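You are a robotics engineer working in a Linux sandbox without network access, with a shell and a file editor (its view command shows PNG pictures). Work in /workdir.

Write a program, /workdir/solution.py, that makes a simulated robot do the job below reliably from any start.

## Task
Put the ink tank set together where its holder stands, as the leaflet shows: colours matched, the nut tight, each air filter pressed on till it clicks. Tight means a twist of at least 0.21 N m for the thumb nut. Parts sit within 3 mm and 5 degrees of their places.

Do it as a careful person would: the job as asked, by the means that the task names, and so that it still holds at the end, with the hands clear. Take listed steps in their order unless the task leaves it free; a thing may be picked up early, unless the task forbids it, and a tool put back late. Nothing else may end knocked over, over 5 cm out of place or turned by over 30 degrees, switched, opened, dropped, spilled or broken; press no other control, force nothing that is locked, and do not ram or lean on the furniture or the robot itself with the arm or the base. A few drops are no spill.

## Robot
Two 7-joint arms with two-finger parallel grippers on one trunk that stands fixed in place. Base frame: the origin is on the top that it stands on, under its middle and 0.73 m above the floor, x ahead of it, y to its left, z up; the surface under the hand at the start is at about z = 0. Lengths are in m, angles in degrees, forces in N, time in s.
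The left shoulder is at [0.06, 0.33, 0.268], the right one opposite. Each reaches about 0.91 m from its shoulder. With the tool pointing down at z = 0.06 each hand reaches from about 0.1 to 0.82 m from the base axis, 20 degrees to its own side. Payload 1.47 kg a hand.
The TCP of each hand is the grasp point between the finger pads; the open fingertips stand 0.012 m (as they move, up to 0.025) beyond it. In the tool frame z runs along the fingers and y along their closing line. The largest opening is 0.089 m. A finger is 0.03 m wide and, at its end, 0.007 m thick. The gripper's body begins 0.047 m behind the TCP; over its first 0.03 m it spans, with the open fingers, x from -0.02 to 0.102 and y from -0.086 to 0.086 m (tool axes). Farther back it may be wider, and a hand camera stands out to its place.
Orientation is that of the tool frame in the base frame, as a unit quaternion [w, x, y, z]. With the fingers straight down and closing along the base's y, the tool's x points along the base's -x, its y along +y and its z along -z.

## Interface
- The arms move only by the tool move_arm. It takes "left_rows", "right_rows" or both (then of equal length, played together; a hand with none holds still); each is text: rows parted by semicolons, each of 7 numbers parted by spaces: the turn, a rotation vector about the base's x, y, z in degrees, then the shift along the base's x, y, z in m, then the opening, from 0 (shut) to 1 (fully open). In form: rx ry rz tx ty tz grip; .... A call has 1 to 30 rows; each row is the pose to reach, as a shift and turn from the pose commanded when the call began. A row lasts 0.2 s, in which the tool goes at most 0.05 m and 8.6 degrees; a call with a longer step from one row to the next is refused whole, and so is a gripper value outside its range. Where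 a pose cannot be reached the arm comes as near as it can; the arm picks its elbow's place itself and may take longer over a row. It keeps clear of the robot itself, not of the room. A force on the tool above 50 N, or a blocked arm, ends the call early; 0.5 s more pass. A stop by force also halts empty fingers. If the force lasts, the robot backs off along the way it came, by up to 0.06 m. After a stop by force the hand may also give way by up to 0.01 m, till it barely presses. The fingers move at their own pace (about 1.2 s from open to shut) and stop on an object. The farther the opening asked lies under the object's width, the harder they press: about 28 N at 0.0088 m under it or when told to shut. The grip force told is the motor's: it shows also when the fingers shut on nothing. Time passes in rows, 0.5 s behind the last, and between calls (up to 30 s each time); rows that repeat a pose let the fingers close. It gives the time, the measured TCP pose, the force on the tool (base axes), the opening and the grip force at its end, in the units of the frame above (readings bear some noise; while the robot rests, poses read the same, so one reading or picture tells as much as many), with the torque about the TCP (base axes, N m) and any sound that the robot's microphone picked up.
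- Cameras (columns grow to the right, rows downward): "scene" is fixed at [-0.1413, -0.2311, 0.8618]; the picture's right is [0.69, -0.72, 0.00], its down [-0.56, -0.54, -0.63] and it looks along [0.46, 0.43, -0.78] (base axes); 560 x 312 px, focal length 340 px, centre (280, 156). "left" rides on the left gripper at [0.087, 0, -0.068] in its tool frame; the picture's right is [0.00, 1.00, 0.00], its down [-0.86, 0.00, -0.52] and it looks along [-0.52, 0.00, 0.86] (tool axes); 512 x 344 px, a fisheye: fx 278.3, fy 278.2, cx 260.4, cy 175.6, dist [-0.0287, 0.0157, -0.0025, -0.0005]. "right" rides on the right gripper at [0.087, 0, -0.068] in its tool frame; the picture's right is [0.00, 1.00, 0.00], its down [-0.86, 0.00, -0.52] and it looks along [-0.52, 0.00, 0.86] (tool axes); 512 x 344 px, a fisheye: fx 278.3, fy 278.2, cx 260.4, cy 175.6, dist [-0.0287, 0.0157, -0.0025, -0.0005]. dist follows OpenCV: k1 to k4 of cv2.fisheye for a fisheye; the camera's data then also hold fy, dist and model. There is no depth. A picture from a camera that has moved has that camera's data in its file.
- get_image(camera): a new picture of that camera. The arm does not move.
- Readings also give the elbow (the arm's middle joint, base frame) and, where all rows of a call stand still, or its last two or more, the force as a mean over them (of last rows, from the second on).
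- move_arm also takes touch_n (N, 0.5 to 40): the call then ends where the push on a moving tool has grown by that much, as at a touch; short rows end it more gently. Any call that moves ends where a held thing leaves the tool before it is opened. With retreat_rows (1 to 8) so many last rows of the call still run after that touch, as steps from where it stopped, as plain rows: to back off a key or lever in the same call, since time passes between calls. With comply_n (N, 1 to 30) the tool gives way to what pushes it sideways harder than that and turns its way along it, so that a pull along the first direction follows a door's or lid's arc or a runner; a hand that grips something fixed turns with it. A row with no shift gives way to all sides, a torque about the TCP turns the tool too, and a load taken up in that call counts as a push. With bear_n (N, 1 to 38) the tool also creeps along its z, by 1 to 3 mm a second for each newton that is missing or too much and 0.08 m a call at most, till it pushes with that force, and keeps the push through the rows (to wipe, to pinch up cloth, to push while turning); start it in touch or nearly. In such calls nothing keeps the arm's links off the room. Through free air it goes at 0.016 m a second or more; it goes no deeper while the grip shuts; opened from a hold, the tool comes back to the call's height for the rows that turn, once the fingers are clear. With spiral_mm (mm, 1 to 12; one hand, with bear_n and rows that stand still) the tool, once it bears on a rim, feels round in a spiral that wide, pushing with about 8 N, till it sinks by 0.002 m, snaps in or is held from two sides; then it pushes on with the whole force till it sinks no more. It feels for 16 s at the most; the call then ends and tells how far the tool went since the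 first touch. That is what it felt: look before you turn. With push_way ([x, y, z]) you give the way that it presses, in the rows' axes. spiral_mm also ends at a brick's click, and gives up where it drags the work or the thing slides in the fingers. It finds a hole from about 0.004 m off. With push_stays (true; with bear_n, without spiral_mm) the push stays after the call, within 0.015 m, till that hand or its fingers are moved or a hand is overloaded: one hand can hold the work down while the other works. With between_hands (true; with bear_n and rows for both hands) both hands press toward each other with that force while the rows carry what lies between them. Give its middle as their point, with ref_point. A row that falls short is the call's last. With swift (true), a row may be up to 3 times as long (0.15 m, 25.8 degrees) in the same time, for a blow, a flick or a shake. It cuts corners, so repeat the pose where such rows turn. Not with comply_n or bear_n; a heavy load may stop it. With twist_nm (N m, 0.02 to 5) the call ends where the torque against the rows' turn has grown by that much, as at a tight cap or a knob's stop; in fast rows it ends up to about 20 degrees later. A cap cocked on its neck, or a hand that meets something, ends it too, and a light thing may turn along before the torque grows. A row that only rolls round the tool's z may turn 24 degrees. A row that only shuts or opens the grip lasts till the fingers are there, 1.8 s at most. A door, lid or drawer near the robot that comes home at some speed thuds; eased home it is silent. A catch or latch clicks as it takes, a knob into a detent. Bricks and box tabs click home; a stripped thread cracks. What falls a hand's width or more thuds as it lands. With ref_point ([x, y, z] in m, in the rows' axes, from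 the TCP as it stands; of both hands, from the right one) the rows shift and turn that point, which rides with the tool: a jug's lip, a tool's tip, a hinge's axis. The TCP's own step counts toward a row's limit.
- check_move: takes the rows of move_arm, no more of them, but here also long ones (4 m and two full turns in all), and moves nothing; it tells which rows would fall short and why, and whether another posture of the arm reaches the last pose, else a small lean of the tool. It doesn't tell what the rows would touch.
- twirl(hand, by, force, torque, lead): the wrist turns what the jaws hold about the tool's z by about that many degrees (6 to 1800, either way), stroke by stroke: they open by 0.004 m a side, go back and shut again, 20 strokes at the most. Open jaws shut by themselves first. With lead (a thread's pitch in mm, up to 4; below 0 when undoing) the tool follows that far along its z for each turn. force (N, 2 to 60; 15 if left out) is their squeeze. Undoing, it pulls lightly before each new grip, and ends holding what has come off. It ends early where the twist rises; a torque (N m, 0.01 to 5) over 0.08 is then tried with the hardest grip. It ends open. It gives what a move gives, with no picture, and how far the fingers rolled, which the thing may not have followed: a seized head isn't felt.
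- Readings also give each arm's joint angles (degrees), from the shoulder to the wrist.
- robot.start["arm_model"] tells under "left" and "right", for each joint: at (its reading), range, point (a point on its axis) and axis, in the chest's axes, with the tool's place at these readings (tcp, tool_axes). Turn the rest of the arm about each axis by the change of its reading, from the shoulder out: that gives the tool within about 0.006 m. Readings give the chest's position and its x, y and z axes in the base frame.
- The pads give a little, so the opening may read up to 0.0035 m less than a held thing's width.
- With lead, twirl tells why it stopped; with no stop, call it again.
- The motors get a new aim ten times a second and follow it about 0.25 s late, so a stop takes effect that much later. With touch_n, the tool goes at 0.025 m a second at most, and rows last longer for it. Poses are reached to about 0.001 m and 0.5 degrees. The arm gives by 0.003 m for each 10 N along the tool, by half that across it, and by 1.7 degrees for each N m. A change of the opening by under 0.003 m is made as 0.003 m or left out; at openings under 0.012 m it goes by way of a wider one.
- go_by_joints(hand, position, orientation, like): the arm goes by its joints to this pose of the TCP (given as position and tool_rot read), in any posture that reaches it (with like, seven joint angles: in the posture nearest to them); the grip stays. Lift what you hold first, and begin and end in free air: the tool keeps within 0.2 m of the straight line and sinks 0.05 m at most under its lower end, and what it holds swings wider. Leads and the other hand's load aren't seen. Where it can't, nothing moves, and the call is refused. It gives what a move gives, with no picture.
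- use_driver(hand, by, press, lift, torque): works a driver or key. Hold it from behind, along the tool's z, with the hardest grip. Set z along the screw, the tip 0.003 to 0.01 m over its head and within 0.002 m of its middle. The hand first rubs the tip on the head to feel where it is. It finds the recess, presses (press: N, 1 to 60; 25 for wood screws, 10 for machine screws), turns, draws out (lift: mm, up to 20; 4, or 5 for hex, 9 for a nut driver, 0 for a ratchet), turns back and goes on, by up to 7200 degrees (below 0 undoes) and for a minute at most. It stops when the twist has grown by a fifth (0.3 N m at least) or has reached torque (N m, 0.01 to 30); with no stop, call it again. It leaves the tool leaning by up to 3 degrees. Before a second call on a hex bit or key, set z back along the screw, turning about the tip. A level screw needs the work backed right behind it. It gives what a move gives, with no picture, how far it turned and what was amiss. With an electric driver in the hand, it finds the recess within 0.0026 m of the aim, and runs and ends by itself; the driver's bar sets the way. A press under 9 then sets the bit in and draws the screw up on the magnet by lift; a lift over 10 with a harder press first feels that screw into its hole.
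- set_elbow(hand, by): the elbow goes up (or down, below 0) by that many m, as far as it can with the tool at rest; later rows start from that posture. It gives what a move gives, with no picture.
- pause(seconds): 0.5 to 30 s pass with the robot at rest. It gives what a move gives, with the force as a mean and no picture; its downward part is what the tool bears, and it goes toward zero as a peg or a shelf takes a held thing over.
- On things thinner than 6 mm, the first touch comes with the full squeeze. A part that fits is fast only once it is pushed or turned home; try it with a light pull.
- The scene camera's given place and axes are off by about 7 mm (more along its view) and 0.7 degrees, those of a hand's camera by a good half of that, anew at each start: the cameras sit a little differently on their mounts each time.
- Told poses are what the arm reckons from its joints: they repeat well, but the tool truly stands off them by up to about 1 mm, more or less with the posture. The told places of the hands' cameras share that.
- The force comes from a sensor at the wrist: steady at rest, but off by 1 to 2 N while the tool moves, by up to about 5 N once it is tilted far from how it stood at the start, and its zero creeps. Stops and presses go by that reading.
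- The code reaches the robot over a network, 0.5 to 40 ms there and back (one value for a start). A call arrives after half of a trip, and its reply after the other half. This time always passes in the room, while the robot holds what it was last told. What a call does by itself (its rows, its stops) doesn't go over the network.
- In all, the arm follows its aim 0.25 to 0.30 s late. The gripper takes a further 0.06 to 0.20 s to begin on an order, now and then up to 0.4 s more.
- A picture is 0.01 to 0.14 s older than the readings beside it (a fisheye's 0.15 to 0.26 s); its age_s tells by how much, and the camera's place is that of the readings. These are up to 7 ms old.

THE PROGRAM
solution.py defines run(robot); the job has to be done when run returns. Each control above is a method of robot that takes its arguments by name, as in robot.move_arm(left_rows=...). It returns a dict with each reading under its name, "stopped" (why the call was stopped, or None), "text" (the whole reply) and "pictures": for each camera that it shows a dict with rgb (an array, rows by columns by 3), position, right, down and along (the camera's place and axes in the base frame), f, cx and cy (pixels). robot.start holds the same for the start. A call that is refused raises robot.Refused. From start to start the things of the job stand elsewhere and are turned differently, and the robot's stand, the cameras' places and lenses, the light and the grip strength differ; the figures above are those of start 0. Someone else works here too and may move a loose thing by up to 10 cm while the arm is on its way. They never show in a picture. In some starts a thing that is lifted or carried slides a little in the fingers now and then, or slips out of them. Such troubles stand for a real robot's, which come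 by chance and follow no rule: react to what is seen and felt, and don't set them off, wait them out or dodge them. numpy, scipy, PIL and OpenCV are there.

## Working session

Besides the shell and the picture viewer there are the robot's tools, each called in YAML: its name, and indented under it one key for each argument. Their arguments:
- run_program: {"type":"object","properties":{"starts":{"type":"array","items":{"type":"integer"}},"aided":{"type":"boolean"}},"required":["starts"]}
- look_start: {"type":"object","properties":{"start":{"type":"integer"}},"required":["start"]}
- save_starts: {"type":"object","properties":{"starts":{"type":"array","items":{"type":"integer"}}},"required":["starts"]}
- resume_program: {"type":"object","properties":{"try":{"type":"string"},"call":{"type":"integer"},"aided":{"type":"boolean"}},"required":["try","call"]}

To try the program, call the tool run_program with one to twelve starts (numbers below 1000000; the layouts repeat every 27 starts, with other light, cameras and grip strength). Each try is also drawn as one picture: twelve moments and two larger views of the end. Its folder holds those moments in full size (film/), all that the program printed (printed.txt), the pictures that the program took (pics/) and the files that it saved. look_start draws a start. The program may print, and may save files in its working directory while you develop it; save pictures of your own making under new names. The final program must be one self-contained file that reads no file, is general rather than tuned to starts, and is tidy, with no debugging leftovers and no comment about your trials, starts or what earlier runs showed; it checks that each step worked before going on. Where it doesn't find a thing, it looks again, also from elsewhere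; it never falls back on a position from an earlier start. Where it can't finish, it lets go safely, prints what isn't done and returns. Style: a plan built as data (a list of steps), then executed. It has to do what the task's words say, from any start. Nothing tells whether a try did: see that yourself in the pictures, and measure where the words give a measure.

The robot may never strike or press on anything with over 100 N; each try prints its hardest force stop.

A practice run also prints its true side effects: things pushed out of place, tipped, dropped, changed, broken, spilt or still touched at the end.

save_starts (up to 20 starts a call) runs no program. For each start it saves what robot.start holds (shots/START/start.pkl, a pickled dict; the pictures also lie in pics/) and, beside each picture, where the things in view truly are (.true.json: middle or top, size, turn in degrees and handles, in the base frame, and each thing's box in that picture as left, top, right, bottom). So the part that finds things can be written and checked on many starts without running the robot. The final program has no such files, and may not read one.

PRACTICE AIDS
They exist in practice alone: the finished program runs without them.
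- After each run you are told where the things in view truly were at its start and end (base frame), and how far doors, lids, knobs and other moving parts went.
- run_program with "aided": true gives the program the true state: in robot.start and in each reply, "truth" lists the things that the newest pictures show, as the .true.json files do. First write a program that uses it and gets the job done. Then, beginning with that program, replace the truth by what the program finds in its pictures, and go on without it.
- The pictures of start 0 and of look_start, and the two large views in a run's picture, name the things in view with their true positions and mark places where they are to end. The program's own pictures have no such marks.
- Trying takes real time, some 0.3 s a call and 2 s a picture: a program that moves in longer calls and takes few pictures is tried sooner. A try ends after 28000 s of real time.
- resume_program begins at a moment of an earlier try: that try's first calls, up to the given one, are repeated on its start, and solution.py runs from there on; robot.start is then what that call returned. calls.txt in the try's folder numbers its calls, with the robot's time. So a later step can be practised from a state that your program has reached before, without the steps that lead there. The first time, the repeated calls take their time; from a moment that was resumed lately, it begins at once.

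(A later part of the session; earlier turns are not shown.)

run_program:
  starts: [135,139,143,146,148,150,152,153,158,159]

```text
start 135: the program ran to its end; ended at 921 s after 538 calls; force stops 0; side effects: none; picture: runs/026_start135/film.png
truly, at the start (base frame, m): cyan ink tank middle [0.392, 0.107, 0.059], turned -162.0 degrees; magenta ink tank middle [0.319, 0.479, 0.059], turned 83.0 degrees; yellow ink tank middle [0.398, 0.495, 0.059], turned 32.0 degrees; black ink tank middle [0.305, 0.611, 0.017], turned 105.0 degrees; clamp bar middle [0.232, -0.065, 0.026], turned -90.0 degrees; cyan air filter middle [0.29, -0.129, 0.02], turned 146.0 degrees; magenta air filter middle [0.373, 0.196, 0.02], turned -94.0 degrees; yellow air filter middle [0.296, -0.035, 0.02], turned -148.0 degrees; black air filter middle [0.419, -0.152, 0.02], turned 17.0 degrees; thumb nut middle [0.305, 0.01, 0.023], turned -180.0 degrees; leaflet middle [0.635, 0.175, 0.133], turned -90.0 degrees; blue project board middle [0.355, 0.175, 0.011], turned -90.0 degrees; tank holder middle [0.262, 0.175, 0.064], turned -90.0 degrees
truly, at the end (base frame, m): cyan ink tank middle [0.27, 0.253, 0.067], turned -91.0 degrees; magenta ink tank middle [0.27, 0.211, 0.067], turned -91.0 degrees; yellow ink tank middle [0.27, 0.139, 0.067], turned -90.0 degrees; black ink tank middle [0.269, 0.097, 0.067], turned -91.0 degrees; clamp bar middle [0.26, 0.176, 0.102], turned -91.0 degrees; cyan air filter middle [0.26, 0.254, 0.12], turned 150.0 degrees; magenta air filter middle [0.26, 0.211, 0.12], turned -114.0 degrees; yellow air filter middle [0.26, 0.139, 0.12], turned 150.0 degrees; black air filter middle [0.259, 0.097, 0.12], turned 17.0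 degrees; thumb nut middle [0.26, 0.175, 0.121], turned -8.0 degrees; box of coloured card middle [-0.005, -0.63, 0.039], turned -180.0 degrees
put the cyan filter on its tank: the fingers didn't shut on the cyan filter
The set is put together.

start 139: the program ran to its end; ended at 870 s after 509 calls; force stops 0; side effects: none; picture: runs/026_start139/film.png
truly, at the start (base frame, m): cyan ink tank middle [0.352, 0.307, 0.059], turned -110.0 degrees; magenta ink tank middle [0.254, 0.487, 0.059], turned -93.0 degrees; yellow ink tank middle [0.429, 0.415, 0.059], turned -137.0 degrees; black ink tank middle [0.324, 0.449, 0.059], turned -69.0 degrees; clamp bar middle [0.232, -0.065, 0.026], turned -90.0 degrees; cyan air filter middle [0.289, -0.21, 0.01], turned 3.0 degrees; magenta air filter middle [0.412, 0.051, 0.02], turned 125.0 degrees; yellow air filter middle [0.31, -0.09, 0.02], turned -33.0 degrees; black air filter middle [0.454, -0.079, 0.02], turned 146.0 degrees; thumb nut middle [0.147, 0.023, 0.014], turned 137.0 degrees; blue project board middle [0.355, 0.175, 0.011], turned -90.0 degrees; tank holder middle [0.262, 0.175, 0.064], turned -90.0 degrees; leaflet middle [0.642, 0.175, 0.133], turned -89.0 degrees
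truly, at the end (base frame, m): cyan ink tank middle [0.27, 0.253, 0.067], turned -90.0 degrees; magenta ink tank middle [0.271, 0.21, 0.067], turned -90.0 degrees; yellow ink tank middle [0.27, 0.139, 0.067], turned -90.0 degrees; black ink tank middle [0.271, 0.096, 0.067], turned -90.0 degrees; clamp bar middle [0.261, 0.174, 0.102], turned -90.0 degrees; cyan air filter middle [0.26, 0.253, 0.12], turned -43.0 degrees; magenta air filter middle [0.261, 0.21, 0.12], turned -67.0 degrees; yellow air filter middle [0.26, 0.139, 0.12], turned -40.0 degrees; black air filter middle [0.26, 0.096, 0.12], turned 148.0 degrees; thumb nut middle [0.26, 0.175, 0.121], turned -38.0 degrees; box of coloured card middle [-0.005, -0.63, 0.039], turned 180.0 degrees
The set is put together.

start 143: the program ran to its end; ended at 916 s after 530 calls; force stops 0; side effects: none; picture: runs/026_start143/film.png
truly, at the start (base frame, m): cyan ink tank middle [0.363, 0.34, 0.059], turned 12.0 degrees; magenta ink tank middle [0.287, 0.507, 0.059], turned -82.0 degrees; yellow ink tank middle [0.399, 0.473, 0.059], turned 79.0 degrees; black ink tank middle [0.32, 0.423, 0.059], turned 107.0 degrees; clamp bar middle [0.232, -0.065, 0.026], turned -90.0 degrees; cyan air filter middle [0.319, -0.182, 0.02], turned -95.0 degrees; magenta air filter middle [0.384, 0.275, 0.02], turned 67.0 degrees; yellow air filter middle [0.124, -0.008, 0.011], turned -106.0 degrees; black air filter middle [0.407, -0.099, 0.02], turned -115.0 degrees; thumb nut middle [0.166, -0.054, 0.015], turned 90.0 degrees; leaflet middle [0.64, 0.174, 0.133], turned -91.0 degrees; blue project board middle [0.355, 0.175, 0.011], turned -90.0 degrees; tank holder middle [0.262, 0.175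, 0.064], turned -90.0 degrees
truly, at the end (base frame, m): cyan ink tank middle [0.27, 0.253, 0.067], turned -90.0 degrees; magenta ink tank middle [0.271, 0.211, 0.067], turned -90.0 degrees; yellow ink tank middle [0.27, 0.139, 0.067], turned -90.0 degrees; black ink tank middle [0.27, 0.097, 0.067], turned -90.0 degrees; clamp bar middle [0.26, 0.176, 0.102], turned -90.0 degrees; cyan air filter middle [0.26, 0.253, 0.12], turned 161.0 degrees; magenta air filter middle [0.261, 0.211, 0.12], turned 67.0 degrees; yellow air filter middle [0.26, 0.139, 0.12], turned -149.0 degrees; black air filter middle [0.26, 0.097, 0.12], turned -113.0 degrees; thumb nut middle [0.26, 0.175, 0.121], turned 177.0 degrees; box of coloured card middle [-0.005, -0.63, 0.039], turned -180.0 degrees
The set is put together.

start 146: the program ran to its end; ended at 1026 s after 594 calls; force stops 0; side effects: none; picture: runs/026_start146/film.png
truly, at the start (base frame, m): cyan ink tank middle [0.413, 0.375, 0.059], turned -29.0 degrees; magenta ink tank middle [0.201, 0.438, 0.059], turned -18.0 degrees; yellow ink tank middle [0.377, 0.496, 0.059], turned -121.0 degrees; black ink tank middle [0.114, 0.563, 0.025], turned 63.0 degrees; clamp bar middle [0.232, -0.065, 0.026], turned -90.0 degrees; cyan air filter middle [0.3, -0.145, 0.02], turned 81.0 degrees; magenta air filter middle [0.388, -0.048, 0.02], turned 146.0 degrees; yellow air filter middle [0.305, -0.055, 0.02], turned 180.0 degrees; black air filter middle [0.383, -0.168, 0.02], turned -53.0 degrees; thumb nut middle [0.171, 0.067, 0.014], turned -34.0 degrees; blue project board middle [0.355, 0.175, 0.011], turned -90.0 degrees; tank holder middle [0.262, 0.175, 0.064], turned -90.0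 degrees; leaflet middle [0.635, 0.175, 0.133], turned -90.0 degrees
truly, at the end (base frame, m): cyan ink tank middle [0.27, 0.253, 0.067], turned -90.0 degrees; magenta ink tank middle [0.27, 0.211, 0.067], turned -90.0 degrees; yellow ink tank middle [0.269, 0.139, 0.067], turned -90.0 degrees; black ink tank middle [0.27, 0.096, 0.067], turned -90.0 degrees; clamp bar middle [0.26, 0.175, 0.102], turned -90.0 degrees; cyan air filter middle [0.26, 0.253, 0.12], turned 79.0 degrees; magenta air filter middle [0.26, 0.211, 0.12], turned -30.0 degrees; yellow air filter middle [0.259, 0.139, 0.12], turned 174.0 degrees; black air filter middle [0.26, 0.096, 0.12], turned -56.0 degrees; thumb nut middle [0.26, 0.175, 0.121], turned -171.0 degrees; box of coloured card middle [-0.005, -0.63, 0.039], turned -180.0 degrees
put the cyan tank into its pocket: the cyan tank slipped out of the fingers
put the yellow filter on its tank: the yellow filter slipped out of the fingers
The set is put together.

start 148: the program ran to its end; ended at 1174 s after 684 calls; force stops 0; side effects: none; picture: runs/026_start148/film.png
truly, at the start (base frame, m): cyan ink tank middle [0.427, 0.126, 0.059], turned 59.0 degrees; magenta ink tank middle [0.219, 0.358, 0.059], turned 179.0 degrees; yellow ink tank middle [0.42, 0.489, 0.059], turned -171.0 degrees; black ink tank middle [0.251, 0.516, 0.059], turned -121.0 degrees; clamp bar middle [0.232, -0.065, 0.026], turned -90.0 degrees; cyan air filter middle [0.305, -0.115, 0.02], turned -180.0 degrees; magenta air filter middle [0.341, 0.107, 0.02], turned -135.0 degrees; yellow air filter middle [0.143, -0.036, 0.01], turned 176.0 degrees; black air filter middle [0.426, -0.053, 0.02], turned -72.0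 degrees; thumb nut middle [0.11, 0.235, 0.014], turned 82.0 degrees; leaflet middle [0.643, 0.133, 0.133], turned -90.0 degrees; tank holder middle [0.262, 0.175, 0.064], turned -90.0 degrees; blue project board middle [0.355, 0.175, 0.011], turned -90.0 degrees
truly, at the end (base frame, m): cyan ink tank middle [0.27, 0.253, 0.067], turned -90.0 degrees; magenta ink tank middle [0.27, 0.211, 0.067], turned -90.0 degrees; yellow ink tank middle [0.27, 0.138, 0.067], turned -90.0 degrees; black ink tank middle [0.27, 0.097, 0.067], turned -90.0 degrees; clamp bar middle [0.259, 0.174, 0.102], turned 90.0 degrees; cyan air filter middle [0.26, 0.253, 0.12], turned 3.0 degrees; magenta air filter middle [0.26, 0.211, 0.12], turned 115.0 degrees; yellow air filter middle [0.26, 0.138, 0.12], turned 22.0 degrees; black air filter middle [0.26, 0.097, 0.12], turned -70.0 degrees; thumb nut middle [0.26, 0.175, 0.121], turned 93.0 degrees; box of coloured card middle [-0.005, -0.63, 0.039], turned -180.0 degrees
put the yellow tank into its pocket: the yellow tank slipped out of the fingers
put the yellow filter on its tank: the fingers didn't shut on the yellow filter
The set is put together.

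start 150: the program ran to its end; ended at 946 s after 542 calls; force stops 0; side effects: none; picture: runs/026_start150/film.png
truly, at the start (base frame, m): cyan ink tank middle [0.358, 0.115, 0.059], turned 108.0 degrees; magenta ink tank middle [0.304, 0.518, 0.059], turned -49.0 degrees; yellow ink tank middle [0.448, 0.446, 0.059], turned 123.0 degrees; black ink tank middle [0.168, 0.428, 0.056], turned -56.0 degrees; clamp bar middle [0.232, -0.065, 0.026], turned -90.0 degrees; cyan air filter middle [0.305, -0.115, 0.02], turned 180.0 degrees; magenta air filter middle [0.449, -0.046, 0.02], turned 43.0 degrees; yellow air filter middle [0.108, 0.108, 0.011], turned -91.0 degrees; black air filter middle [0.338, -0.157, 0.02], turned 125.0 degrees; thumb nut middle [0.104, 0.026, 0.014], turned -23.0 degrees; tank holder middle [0.262, 0.175, 0.064], turned -90.0 degrees; blue project board middle [0.355, 0.175, 0.011], turned -90.0 degrees; leaflet middle [0.635, 0.175, 0.133], turned -90.0 degrees
truly, at the end (base frame, m): cyan ink tank middle [0.27, 0.253, 0.067], turned -90.0 degrees; magenta ink tank middle [0.27, 0.211, 0.067], turned -90.0 degrees; yellow ink tank middle [0.27, 0.139, 0.067], turned -90.0 degrees; black ink tank middle [0.27, 0.096, 0.067], turned -90.0 degrees; clamp bar middle [0.26, 0.175, 0.102], turned 89.0 degrees; cyan air filter middle [0.26, 0.253, 0.12], turned -11.0 degrees; magenta air filter middle [0.26, 0.211, 0.12], turned 52.0 degrees; yellow air filter middle [0.259, 0.139, 0.12], turned 165.0 degrees; black air filter middle [0.26, 0.096, 0.12], turned 123.0 degrees; thumb nut middle [0.26, 0.175, 0.121], turned -60.0 degrees; box of coloured card middle [-0.005, -0.63, 0.039], turned 180.0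 degrees
put the black tank into its pocket: the black tank slipped out of the fingers
The set is put together.

start 152: the program ran to its end; ended at 1337 s after 797 calls; force stops 0; side effects: none; picture: runs/026_start152/film.png
truly, at the start (base frame, m): cyan ink tank middle [0.351, 0.264, 0.059], turned 0.0 degrees; magenta ink tank middle [0.065, 0.439, 0.025], turned 99.0 degrees; yellow ink tank middle [0.315, 0.535, 0.059], turned 10.0 degrees; black ink tank middle [0.256, 0.541, 0.059], turned -167.0 degrees; clamp bar middle [0.182, -0.065, 0.026], turned -90.0 degrees; cyan air filter middle [0.095, -0.122, 0.011], turned 64.0 degrees; magenta air filter middle [0.404, 0.212, 0.02], turned 106.0 degrees; yellow air filter middle [0.096, 0.194, 0.011], turned 87.0 degrees; black air filter middle [0.326, -0.15, 0.02], turned -71.0 degrees; thumb nut middle [0.125, 0.045, 0.014], turned 157.0 degrees; leaflet middle [0.585, 0.175, 0.133], turned -90.0 degrees; blue project board middle [0.305, 0.175, 0.011], turned -90.0 degrees; tank holder middle [0.212, 0.175, 0.064], turned -90.0 degrees
truly, at the end (base frame, m): cyan ink tank middle [0.22, 0.252, 0.067], turned -90.0 degrees; magenta ink tank middle [0.221, 0.21, 0.067], turned -90.0 degrees; yellow ink tank middle [0.221, 0.138, 0.067], turned -90.0 degrees; black ink tank middle [0.221, 0.096, 0.067], turned -91.0 degrees; clamp bar middle [0.21, 0.174, 0.102], turned 90.0 degrees; cyan air filter middle [0.21, 0.252, 0.12], turned -69.0 degrees; magenta air filter middle [0.211, 0.21, 0.12], turned -5.0 degrees; yellow air filter middle [0.211, 0.138, 0.12], turned 88.0 degrees; black air filter middle [0.211, 0.096, 0.12], turned -65.0 degrees; thumb nut middle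 [0.21, 0.175, 0.121], turned -137.0 degrees
put the magenta tank into its pocket: the magenta tank slipped out of the fingers
put the black tank into its pocket: the black tank slipped out of the fingers
put the black tank into its pocket: the black tank slipped out of the fingers
put the magenta filter on its tank: the magenta filter slipped out of the fingers
The set is put together.

start 153: the program ran to its end; ended at 1260 s after 746 calls; force stops 0; side effects: none; picture: runs/026_start153/film.png
truly, at the start (base frame, m): cyan ink tank middle [0.362, 0.322, 0.059], turned -171.0 degrees; magenta ink tank middle [0.124, 0.47, 0.017], turned 7.0 degrees; yellow ink tank middle [0.398, 0.473, 0.059], turned 103.0 degrees; black ink tank middle [0.255, 0.457, 0.059], turned -88.0 degrees; clamp bar middle [0.232, -0.065, 0.026], turned -90.0 degrees; cyan air filter middle [0.287, -0.208, 0.01], turned -1.0 degrees; magenta air filter middle [0.423, 0.237, 0.02], turned -60.0 degrees; yellow air filter middle [0.077, 0.027, 0.011], turned -125.0 degrees; black air filter middle [0.389, -0.154, 0.02], turned -97.0 degrees; thumb nut middle [0.275, -0.095, 0.023], turned -174.0 degrees; leaflet middle [0.635, 0.175, 0.133], turned -90.0 degrees; blue project board middle [0.355, 0.175, 0.011], turned -90.0 degrees; tank holder middle [0.262, 0.175, 0.064], turned -90.0 degrees
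truly, at the end (base frame, m): cyan ink tank middle [0.271, 0.253, 0.067], turned -90.0 degrees; magenta ink tank middle [0.27, 0.211, 0.067], turned -89.0 degrees; yellow ink tank middle [0.27, 0.139, 0.067], turned -90.0 degrees; black ink tank middle [0.27, 0.097, 0.067], turned -90.0 degrees; clamp bar middle [0.26, 0.176, 0.102], turned 90.0 degrees; cyan air filter middle [0.261, 0.253, 0.12], turned 12.0 degrees; magenta air filter middle [0.26, 0.211, 0.12], turned 114.0 degrees; yellow air filter middle [0.26, 0.139, 0.12], turned -60.0 degrees; black air filter middle [0.26, 0.097, 0.12], turned -96.0 degrees; thumb nut middle [0.26, 0.175, 0.121], turned 27.0 degrees; box of coloured card middle [-0.005, -0.63, 0.039], turned -180.0 degrees
lay the clamp bar over the tanks: the clamp bar can't be fitted as it is held
put the cyan filter on its tank: the cyan filter slipped out of the fingers
The set is put together.

start 158: the program ran to its end; ended at 965 s after 558 calls; force stops 0; side effects: none; picture: runs/026_start158/film.png
truly, at the start (base frame, m): cyan ink tank middle [0.356, 0.311, 0.059], turned 19.0 degrees; magenta ink tank middle [0.204, 0.471, 0.059], turned -16.0 degrees; yellow ink tank middle [0.398, 0.609, 0.017], turned 59.0 degrees; black ink tank middle [0.109, 0.432, 0.05], turned 117.0 degrees; clamp bar middle [0.232, -0.065, 0.026], turned -90.0 degrees; cyan air filter middle [0.174, -0.128, 0.011], turned -94.0 degrees; magenta air filter middle [0.425, 0.114, 0.02], turned -114.0 degrees; yellow air filter middle [0.19, -0.027, 0.02], turned -41.0 degrees; black air filter middle [0.419, -0.106, 0.02], turned 80.0 degrees; thumb nut middle [0.306, -0.03, 0.023], turned -144.0 degrees; leaflet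 middle [0.635, 0.175, 0.133], turned -90.0 degrees; blue project board middle [0.355, 0.175, 0.011], turned -90.0 degrees; tank holder middle [0.262, 0.175, 0.064], turned -90.0 degrees
truly, at the end (base frame, m): cyan ink tank middle [0.271, 0.252, 0.067], turned -90.0 degrees; magenta ink tank middle [0.27, 0.211, 0.067], turned -90.0 degrees; yellow ink tank middle [0.27, 0.139, 0.067], turned -90.0 degrees; black ink tank middle [0.27, 0.096, 0.067], turned -90.0 degrees; clamp bar middle [0.259, 0.175, 0.102], turned 90.0 degrees; cyan air filter middle [0.261, 0.252, 0.12], turned -6.0 degrees; magenta air filter middle [0.26, 0.211, 0.12], turned -114.0 degrees; yellow air filter middle [0.26, 0.139, 0.12], turned -163.0 degrees; black air filter middle [0.26, 0.096, 0.12], turned 93.0 degrees; thumb nut middle [0.26, 0.175, 0.121], turned 117.0 degrees; box of coloured card middle [-0.005, -0.63, 0.039], turned -180.0 degrees
put the yellow tank into its pocket: the yellow tank is no longer where it was
The set is put together.

start 159: the program ran to its end; ended at 921 s after 519 calls; force stops 0; side effects: none; picture: runs/026_start159/film.png
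truly, at the start (base frame, m): cyan ink tank middle [0.399, 0.222, 0.059], turned 16.0 degrees; magenta ink tank middle [0.239, 0.412, 0.059], turned -174.0 degrees; yellow ink tank middle [0.428, 0.463, 0.059], turned 160.0 degrees; black ink tank middle [0.118, 0.481, 0.017], turned -32.0 degrees; clamp bar middle [0.232, -0.065, 0.026], turned -90.0 degrees; cyan air filter middle [0.297, -0.139, 0.02], turned -4.0 degrees; magenta air filter middle [0.414, -0.024, 0.02], turned -11.0 degrees; yellow air filter middle [0.174, -0.027, 0.011], turned 75.0 degrees; black air filter middle [0.347, -0.149, 0.02], turned -115.0 degrees; thumb nut middle [0.127, 0.181, 0.014], turned 98.0 degrees; tank holder middle [0.262, 0.175, 0.064], turned -90.0 degrees; blue project board middle [0.355, 0.175, 0.011], turned -90.0 degrees; leaflet middle [0.642, 0.199, 0.133], turned -91.0 degrees
truly, at the end (base frame, m): cyan ink tank middle [0.27, 0.253, 0.067], turned -90.0 degrees; magenta ink tank middle [0.27, 0.21, 0.067], turned -90.0 degrees; yellow ink tank middle [0.271, 0.138, 0.067], turned -90.0 degrees; black ink tank middle [0.271, 0.096, 0.067], turned -90.0 degrees; clamp bar middle [0.26, 0.175, 0.102], turned 90.0 degrees; cyan air filter middle [0.26, 0.252, 0.12], turned -65.0 degrees; magenta air filter middle [0.26, 0.21, 0.12], turned -21.0 degrees; yellow air filter middle [0.261, 0.138, 0.12], turned 168.0 degrees; black air filter middle [0.261, 0.096, 0.12], turned -110.0 degrees; thumb nut middle [0.26, 0.175, 0.121], turned 118.0 degrees; box of coloured card middle [-0.005, -0.63, 0.039], turned 180.0 degrees
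The set is put together.
```

```bash
cd /workdir; cp solution.py dev/final_026.py; ls runs/026_start152 runs/026_start152/film
```

```text
runs/026_start152:
calls.txt
film
film.png
pics
printed.txt
solution.py

runs/026_start152/film:
00_0s.png
01_49s.png
02_120s.png
03_151s.png
04_219s.png
05_307s.png
06_423s.png
07_596s.png
08_872s.png
09_1023s.png
10_1196s.png
11_1337s.png
```

View /workdir/runs/026_start152/film.png

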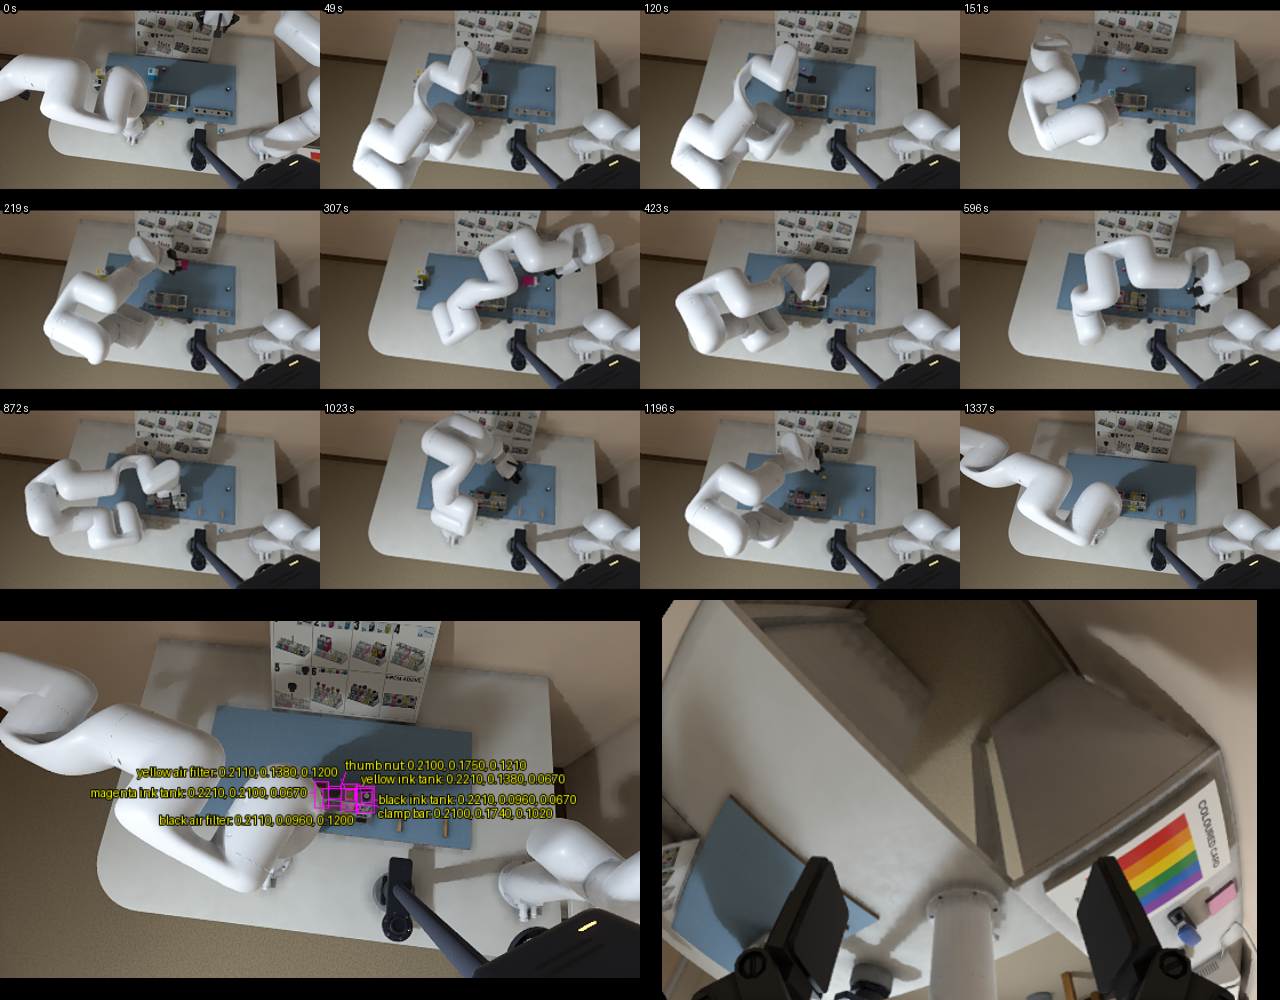

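```bash
cd /workdir; md5sum solution.py dev/final_026.py; python3 - <<'E'
import glob,cv2,numpy as np
ims=[]
for d in sorted(glob.glob('runs/026_start*')):
    p=sorted(glob.glob(d+'/pics/*_left.png'),key=lambda s:int(s.split('/')[-1].split('_')[0]))
    best=None
    im=cv2.imread(p[-1]); im=cv2.resize(im[20:300,70:450],(380,280))
    cv2.putText(im,d[-3:],(5,20),0,.7,(255,255,255),2); ims.append(im)
ims+= [np.zeros_like(ims[0])]*2
cv2.imwrite('/tmp/a.png',np.vstack([np.hstack(ims[i:i+4]) for i in (0,4,8)]))
E
```

```text
cab4124078c6663e9d51e8b1821b13ae  solution.py
cab4124078c6663e9d51e8b1821b13ae  dev/final_026.py
```

View /tmp/a.png

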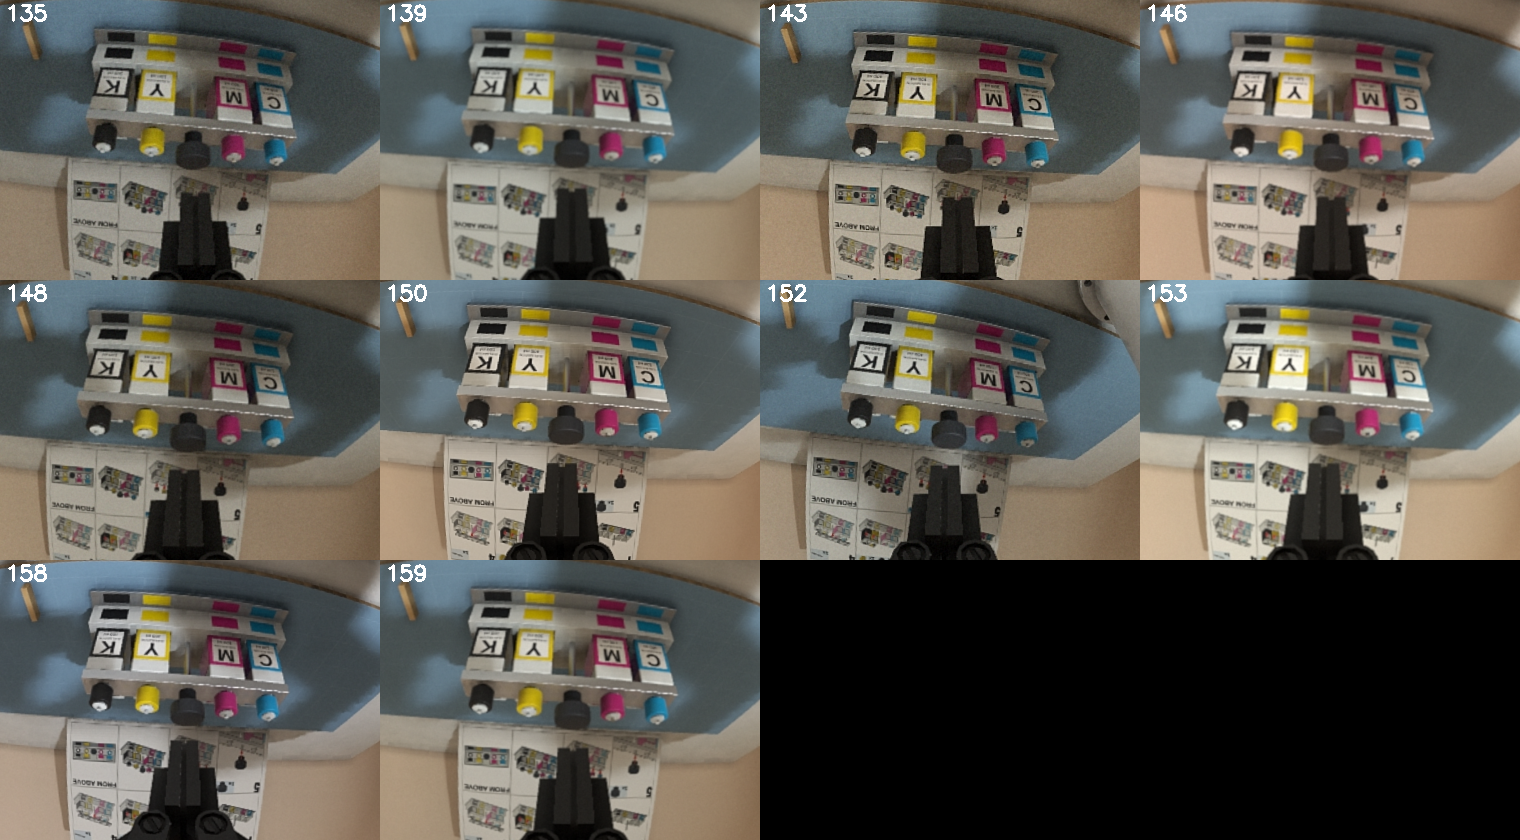

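run_program:
  starts: [163,164,167,168,169,176,178,181,184]

```text
start 163: the program ran to its end; ended at 1076 s after 640 calls; force stops 0; side effects: none; picture: runs/027_start163/film.png
truly, at the start (base frame, m): cyan ink tank middle [0.434, 0.225, 0.059], turned -65.0 degrees; magenta ink tank middle [0.154, 0.391, 0.05], turned 65.0 degrees; yellow ink tank middle [0.334, 0.515, 0.059], turned -132.0 degrees; black ink tank middle [0.224, 0.512, 0.059], turned 111.0 degrees; clamp bar middle [0.232, -0.065, 0.026], turned -90.0 degrees; cyan air filter middle [0.288, -0.149, 0.02], turned 77.0 degrees; magenta air filter middle [0.375, 0.113, 0.02], turned 145.0 degrees; yellow air filter middle [0.114, 0.151, 0.011], turned -117.0 degrees; black air filter middle [0.356, -0.176, 0.02], turned 69.0 degrees; thumb nut middle [0.305, -0.096, 0.023], turned 176.0 degrees; blue project board middle [0.355, 0.175, 0.011], turned -90.0 degrees; tank holder middle [0.262, 0.175, 0.064], turned -90.0 degrees; leaflet middle [0.64, 0.194, 0.133], turned -91.0 degrees
truly, at the end (base frame, m): cyan ink tank middle [0.271, 0.253, 0.067], turned -90.0 degrees; magenta ink tank middle [0.27, 0.211, 0.067], turned -90.0 degrees; yellow ink tank middle [0.27, 0.138, 0.067], turned -90.0 degrees; black ink tank middle [0.27, 0.096, 0.067], turned -90.0 degrees; clamp bar middle [0.26, 0.175, 0.102], turned 90.0 degrees; cyan air filter middle [0.261, 0.253, 0.12], turned 78.0 degrees; magenta air filter middle [0.26, 0.211, 0.12], turned -8.0 degrees; yellow air filter middle [0.26, 0.138, 0.12], turned 48.0 degrees; black air filter middle [0.26, 0.096, 0.12], turned 19.0 degrees; thumb nut middle [0.26, 0.175, 0.121], turned 146.0 degrees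; box of coloured card middle [-0.005, -0.63, 0.039], turned 180.0 degrees
put the cyan filter on its tank: the fingers didn't shut on the cyan filter
put the magenta filter on its tank: the magenta filter slipped out of the fingers
The set is put together.

start 164: the program ran to its end; ended at 971 s after 577 calls; force stops 0; side effects: none; picture: runs/027_start164/film.png
truly, at the start (base frame, m): cyan ink tank middle [0.465, 0.312, 0.059], turned -137.0 degrees; magenta ink tank middle [0.225, 0.404, 0.059], turned -31.0 degrees; yellow ink tank middle [0.451, 0.54, 0.059], turned 169.0 degrees; black ink tank middle [0.137, 0.408, 0.05], turned 131.0 degrees; clamp bar middle [0.232, -0.065, 0.026], turned -90.0 degrees; cyan air filter middle [0.17, -0.109, 0.011], turned -111.0 degrees; magenta air filter middle [0.448, 0.107, 0.02], turned 114.0 degrees; yellow air filter middle [0.13, 0.053, 0.011], turned 101.0 degrees; black air filter middle [0.446, -0.072, 0.02], turned -151.0 degrees; thumb nut middle [0.17, -0.008, 0.014], turned 50.0 degrees; blue project board middle [0.355, 0.175, 0.011], turned -90.0 degrees; tank holder middle [0.262, 0.175, 0.064], turned -90.0 degrees; leaflet middle [0.643, 0.152, 0.133], turned -90.0 degrees
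truly, at the end (base frame, m): cyan ink tank middle [0.27, 0.252, 0.067], turned -90.0 degrees; magenta ink tank middle [0.271, 0.21, 0.067], turned -90.0 degrees; yellow ink tank middle [0.27, 0.138, 0.067], turned -91.0 degrees; black ink tank middle [0.269, 0.096, 0.067], turned -90.0 degrees; clamp bar middle [0.26, 0.174, 0.102], turned -91.0 degrees; cyan air filter middle [0.26, 0.252, 0.12], turned -16.0 degrees; magenta air filter middle [0.261, 0.21, 0.12], turned 112.0 degrees; yellow air filter middle [0.26, 0.139, 0.12], turned -59.0 degrees; black air filter middle [0.259, 0.096, 0.12], turned -155.0 degrees; thumb nut middle [0.26, 0.175, 0.121], turned -70.0 degrees; box of coloured card middle [-0.005, -0.63, 0.039], turned 180.0 degrees
put the thumb nut on the stud: the fingers didn't shut on the thumb nut
The set is put together.

start 167: the program ran to its end; ended at 1260 s after 722 calls; force stops 0; side effects: none; picture: runs/027_start167/film.png
truly, at the start (base frame, m): cyan ink tank middle [0.448, 0.348, 0.059], turned 106.0 degrees; magenta ink tank middle [0.191, 0.542, 0.059], turned -179.0 degrees; yellow ink tank middle [0.347, 0.408, 0.059], turned -77.0 degrees; black ink tank middle [0.154, 0.461, 0.05], turned 68.0 degrees; clamp bar middle [0.232, -0.065, 0.026], turned -90.0 degrees; cyan air filter middle [0.282, -0.142, 0.02], turned -14.0 degrees; magenta air filter middle [0.386, 0.06, 0.02], turned 129.0 degrees; yellow air filter middle [0.295, -0.027, 0.02], turned -168.0 degrees; black air filter middle [0.341, -0.217, 0.01], turned 172.0 degrees; thumb nut middle [0.127, 0.171, 0.014], turned 57.0 degrees; blue project board middle [0.355, 0.175, 0.011], turned -90.0 degrees; tank holder middle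 [0.262, 0.175, 0.064], turned -90.0 degrees; leaflet middle [0.635, 0.175, 0.133], turned -90.0 degrees
truly, at the end (base frame, m): cyan ink tank middle [0.271, 0.253, 0.067], turned -90.0 degrees; magenta ink tank middle [0.271, 0.211, 0.067], turned -90.0 degrees; yellow ink tank middle [0.271, 0.139, 0.067], turned -91.0 degrees; black ink tank middle [0.271, 0.096, 0.067], turned -90.0 degrees; clamp bar middle [0.26, 0.175, 0.102], turned -90.0 degrees; cyan air filter middle [0.261, 0.253, 0.12], turned -76.0 degrees; magenta air filter middle [0.261, 0.211, 0.12], turned 126.0 degrees; yellow air filter middle [0.26, 0.139, 0.12], turned 133.0 degrees; black air filter middle [0.261, 0.096, 0.12], turned 149.0 degrees; thumb nut middle [0.26, 0.175, 0.121], turned 138.0 degrees; box of coloured card middle [-0.005, -0.63, 0.039], turned 180.0 degrees
lay the clamp bar over the tanks: the clamp bar slipped out of the fingers
put the thumb nut on the stud: the thumb nut slipped out of the fingers
put the black filter on its tank: the black filter slipped out of the fingers
put the black filter on its tank: the black filter slipped out of the fingers
The set is put together.

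start 168: the program ran to its end; ended at 1072 s after 625 calls; force stops 0; side effects: none; picture: runs/027_start168/film.png
truly, at the start (base frame, m): cyan ink tank middle [0.419, 0.163, 0.059], turned 0.0 degrees; magenta ink tank middle [0.137, 0.474, 0.05], turned -177.0 degrees; yellow ink tank middle [0.357, 0.438, 0.059], turned -141.0 degrees; black ink tank middle [0.189, 0.366, 0.059], turned 18.0 degrees; clamp bar middle [0.232, -0.065, 0.026], turned -90.0 degrees; cyan air filter middle [0.279, -0.255, 0.01], turned -33.0 degrees; magenta air filter middle [0.406, 0.097, 0.02], turned -28.0 degrees; yellow air filter middle [0.128, 0.094, 0.011], turned 121.0 degrees; black air filter middle [0.363, -0.173, 0.02], turned 147.0 degrees; thumb nut middle [0.119, 0.154, 0.014], turned -71.0 degrees; leaflet middle [0.637, 0.16, 0.133], turned -89.0 degrees; tank holder middle [0.262, 0.175, 0.064], turned -90.0 degrees; blue project board middle [0.355, 0.175, 0.011], turned -90.0 degrees
truly, at the end (base frame, m): cyan ink tank middle [0.27, 0.253, 0.067], turned -90.0 degrees; magenta ink tank middle [0.27, 0.211, 0.067], turned -90.0 degrees; yellow ink tank middle [0.27, 0.139, 0.067], turned -90.0 degrees; black ink tank middle [0.27, 0.096, 0.067], turned -90.0 degrees; clamp bar middle [0.26, 0.174, 0.102], turned -90.0 degrees; cyan air filter middle [0.26, 0.253, 0.12], turned 146.0 degrees; magenta air filter middle [0.26, 0.211, 0.12], turned -27.0 degrees; yellow air filter middle [0.26, 0.139, 0.12], turned -70.0 degrees; black air filter middle [0.26, 0.096, 0.12], turned 150.0 degrees; thumb nut middle [0.26, 0.175, 0.121], turned -80.0 degrees; box of coloured card middle [-0.005, -0.63, 0.039], turned -180.0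 degrees
put the thumb nut on the stud: the fingers didn't shut on the thumb nut
The set is put together.

start 169: the program ran to its end; ended at 1057 s after 615 calls; force stops 0; side effects: none; picture: runs/027_start169/film.png
truly, at the start (base frame, m): cyan ink tank middle [0.354, 0.089, 0.059], turned -177.0 degrees; magenta ink tank middle [0.261, 0.573, 0.05], turned -121.0 degrees; yellow ink tank middle [0.345, 0.425, 0.059], turned 166.0 degrees; black ink tank middle [0.186, 0.492, 0.059], turned -180.0 degrees; clamp bar middle [0.232, -0.065, 0.026], turned -90.0 degrees; cyan air filter middle [0.277, -0.17, 0.02], turned -144.0 degrees; magenta air filter middle [0.336, 0.164, 0.02], turned -107.0 degrees; yellow air filter middle [0.133, -0.062, 0.01], turned 106.0 degrees; black air filter middle [0.357, -0.118, 0.02], turned -101.0 degrees; thumb nut middle [0.175, 0.013, 0.014], turned -19.0 degrees; leaflet middle [0.642, 0.165, 0.133], turned -90.0 degrees; blue project board middle [0.355, 0.175, 0.011], turned -90.0 degrees; tank holder middle [0.262, 0.175, 0.064], turned -90.0 degrees
truly, at the end (base frame, m): cyan ink tank middle [0.27, 0.253, 0.067], turned -90.0 degrees; magenta ink tank middle [0.27, 0.21, 0.067], turned -91.0 degrees; yellow ink tank middle [0.27, 0.139, 0.067], turned -90.0 degrees; black ink tank middle [0.27, 0.096, 0.067], turned -90.0 degrees; clamp bar middle [0.261, 0.174, 0.102], turned -90.0 degrees; cyan air filter middle [0.26, 0.253, 0.12], turned 42.0 degrees; magenta air filter middle [0.26, 0.211, 0.12], turned -28.0 degrees; yellow air filter middle [0.26, 0.139, 0.12], turned -9.0 degrees; black air filter middle [0.26, 0.096, 0.12], turned -101.0 degrees; thumb nut middle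 [0.26, 0.175, 0.121], turned 42.0 degrees; box of coloured card middle [-0.005, -0.63, 0.039], turned 180.0 degrees
put the magenta filter on its tank: the magenta filter doesn't look seated
The set is put together.

start 176: the program ran to its end; ended at 1058 s after 621 calls; force stops 0; side effects: none; picture: runs/027_start176/film.png
truly, at the start (base frame, m): cyan ink tank middle [0.412, 0.301, 0.059], turned -167.0 degrees; magenta ink tank middle [0.12, 0.462, 0.017], turned -126.0 degrees; yellow ink tank middle [0.361, 0.431, 0.059], turned 7.0 degrees; black ink tank middle [0.161, 0.369, 0.05], turned 18.0 degrees; clamp bar middle [0.232, -0.065, 0.026], turned -90.0 degrees; cyan air filter middle [0.315, -0.181, 0.02], turned -147.0 degrees; magenta air filter middle [0.404, 0.073, 0.02], turned 25.0 degrees; yellow air filter middle [0.19, 0.188, 0.02], turned 157.0 degrees; black air filter middle [0.416, -0.082, 0.02], turned 127.0 degrees; thumb nut middle [0.149, 0.034, 0.014], turned -98.0 degrees; leaflet middle [0.635, 0.175, 0.133], turned -90.0 degrees; blue project board middle [0.355, 0.175, 0.011], turned -90.0 degrees; tank holder middle [0.262, 0.175, 0.064], turned -90.0 degrees
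truly, at the end (base frame, m): cyan ink tank middle [0.27, 0.253, 0.067], turned -90.0 degrees; magenta ink tank middle [0.27, 0.211, 0.067], turned -91.0 degrees; yellow ink tank middle [0.27, 0.139, 0.067], turned -90.0 degrees; black ink tank middle [0.269, 0.096, 0.067], turned -90.0 degrees; clamp bar middle [0.26, 0.174, 0.102], turned -90.0 degrees; cyan air filter middle [0.26, 0.253, 0.12], turned 20.0 degrees; magenta air filter middle [0.26, 0.211, 0.12], turned 21.0 degrees; yellow air filter middle [0.26, 0.139, 0.12], turned 57.0 degrees; black air filter middle [0.259, 0.096, 0.12], turned 125.0 degrees; thumb nut middle [0.26, 0.175, 0.121], turned -26.0 degrees; box of coloured card middle [-0.005, -0.63, 0.039], turned 180.0 degrees
put the magenta tank into its pocket: the hand met something on its way to the magenta tank
The set is put together.

start 178: the program ran to its end; ended at 902 s after 519 calls; force stops 0; side effects: none; picture: runs/027_start178/film.png
truly, at the start (base frame, m): cyan ink tank middle [0.424, 0.237, 0.059], turned 39.0 degrees; magenta ink tank middle [0.29, 0.478, 0.059], turned -26.0 degrees; yellow ink tank middle [0.41, 0.435, 0.059], turned 119.0 degrees; black ink tank middle [0.274, 0.605, 0.017], turned 132.0 degrees; clamp bar middle [0.232, -0.065, 0.026], turned -90.0 degrees; cyan air filter middle [0.133, -0.143, 0.011], turned -88.0 degrees; magenta air filter middle [0.355, 0.117, 0.02], turned 77.0 degrees; yellow air filter middle [0.17, -0.056, 0.011], turned -178.0 degrees; black air filter middle [0.38, -0.12, 0.02], turned 125.0 degrees; thumb nut middle [0.062, 0.172, 0.014], turned 71.0 degrees; leaflet middle [0.635, 0.137, 0.133], turned -90.0 degrees; blue project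 board middle [0.355, 0.175, 0.011], turned -90.0 degrees; tank holder middle [0.262, 0.175, 0.064], turned -90.0 degrees
truly, at the end (base frame, m): cyan ink tank middle [0.27, 0.253, 0.067], turned -90.0 degrees; magenta ink tank middle [0.27, 0.211, 0.067], turned -91.0 degrees; yellow ink tank middle [0.27, 0.138, 0.067], turned -90.0 degrees; black ink tank middle [0.27, 0.097, 0.067], turned -90.0 degrees; clamp bar middle [0.26, 0.175, 0.102], turned 90.0 degrees; cyan air filter middle [0.26, 0.253, 0.12], turned -27.0 degrees; magenta air filter middle [0.26, 0.211, 0.12], turned 10.0 degrees; yellow air filter middle [0.26, 0.138, 0.12], turned 96.0 degrees; black air filter middle [0.26, 0.097, 0.12], turned 123.0 degrees; thumb nut middle [0.26, 0.175, 0.121], turned 45.0 degrees; box of coloured card middle [-0.005, -0.63, 0.039], turned 180.0 degrees
The set is put together.

start 181: the program ran to its end; ended at 1002 s after 586 calls; force stops 0; side effects: none; picture: runs/027_start181/film.png
truly, at the start (base frame, m): cyan ink tank middle [0.341, 0.314, 0.059], turned -3.0 degrees; magenta ink tank middle [0.217, 0.363, 0.059], turned 4.0 degrees; yellow ink tank middle [0.377, 0.451, 0.059], turned 74.0 degrees; black ink tank middle [0.203, 0.523, 0.059], turned -42.0 degrees; clamp bar middle [0.232, -0.065, 0.026], turned -90.0 degrees; cyan air filter middle [0.281, -0.217, 0.01], turned -180.0 degrees; magenta air filter middle [0.45, 0.115, 0.02], turned 81.0 degrees; yellow air filter middle [0.29, -0.029, 0.02], turned -34.0 degrees; black air filter middle [0.405, -0.112, 0.02], turned -126.0 degrees; thumb nut middle [0.172, 0.278, 0.014], turned -138.0 degrees; blue project board middle [0.355, 0.175, 0.011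], turned -90.0 degrees; leaflet middle [0.642, 0.221, 0.133], turned -90.0 degrees; tank holder middle [0.262, 0.175, 0.064], turned -90.0 degrees
truly, at the end (base frame, m): cyan ink tank middle [0.27, 0.252, 0.067], turned -90.0 degrees; magenta ink tank middle [0.271, 0.211, 0.067], turned -90.0 degrees; yellow ink tank middle [0.271, 0.139, 0.067], turned -90.0 degrees; black ink tank middle [0.27, 0.096, 0.067], turned -90.0 degrees; clamp bar middle [0.26, 0.174, 0.102], turned -90.0 degrees; cyan air filter middle [0.26, 0.252, 0.12], turned -153.0 degrees; magenta air filter middle [0.261, 0.211, 0.12], turned 85.0 degrees; yellow air filter middle [0.261, 0.139, 0.12], turned -98.0 degrees; black air filter middle [0.26, 0.096, 0.12], turned -126.0 degrees; thumb nut middle [0.26, 0.175, 0.121], turned 54.0 degrees; box of coloured card middle [-0.005, -0.63, 0.039], turned -180.0 degrees
put the cyan filter on its tank: the fingers didn't shut on the cyan filter
The set is put together.

start 184: the program ran to its end; ended at 1093 s after 669 calls; force stops 0; side effects: none; picture: runs/027_start184/film.png
truly, at the start (base frame, m): cyan ink tank middle [0.362, 0.258, 0.059], turned -71.0 degrees; magenta ink tank middle [0.241, 0.538, 0.059], turned -25.0 degrees; yellow ink tank middle [0.408, 0.476, 0.059], turned -109.0 degrees; black ink tank middle [0.151, 0.389, 0.05], turned -145.0 degrees; clamp bar middle [0.232, -0.065, 0.026], turned -90.0 degrees; cyan air filter middle [0.136, -0.154, 0.011], turned -157.0 degrees; magenta air filter middle [0.326, -0.021, 0.02], turned -134.0 degrees; yellow air filter middle [0.289, 0.042, 0.02], turned 91.0 degrees; black air filter middle [0.433, -0.081, 0.02], turned -56.0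 degrees; thumb nut middle [0.187, 0.232, 0.023], turned 103.0 degrees; leaflet middle [0.642, 0.16, 0.133], turned -90.0 degrees; blue project board middle [0.355, 0.175, 0.011], turned -90.0 degrees; tank holder middle [0.262, 0.175, 0.064], turned -90.0 degrees
truly, at the end (base frame, m): cyan ink tank middle [0.271, 0.253, 0.067], turned -90.0 degrees; magenta ink tank middle [0.27, 0.211, 0.067], turned -90.0 degrees; yellow ink tank middle [0.271, 0.139, 0.067], turned -90.0 degrees; black ink tank middle [0.27, 0.097, 0.067], turned -90.0 degrees; clamp bar middle [0.26, 0.175, 0.102], turned 90.0 degrees; cyan air filter middle [0.261, 0.253, 0.12], turned 92.0 degrees; magenta air filter middle [0.26, 0.211, 0.12], turned 59.0 degrees; yellow air filter middle [0.261, 0.139, 0.12], turned -88.0 degrees; black air filter middle [0.26, 0.097, 0.12], turned -63.0 degrees; thumb nut middle [0.26, 0.175, 0.121], turned 107.0 degrees; box of coloured card middle [-0.005, -0.63, 0.039], turned -180.0 degrees
put the black tank into its pocket: the black tank slipped out of the fingers
put the black filter on its tank: the fingers didn't shut on the black filter
put the black filter on its tank: the black filter slipped out of the fingers
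The set is put together.
```

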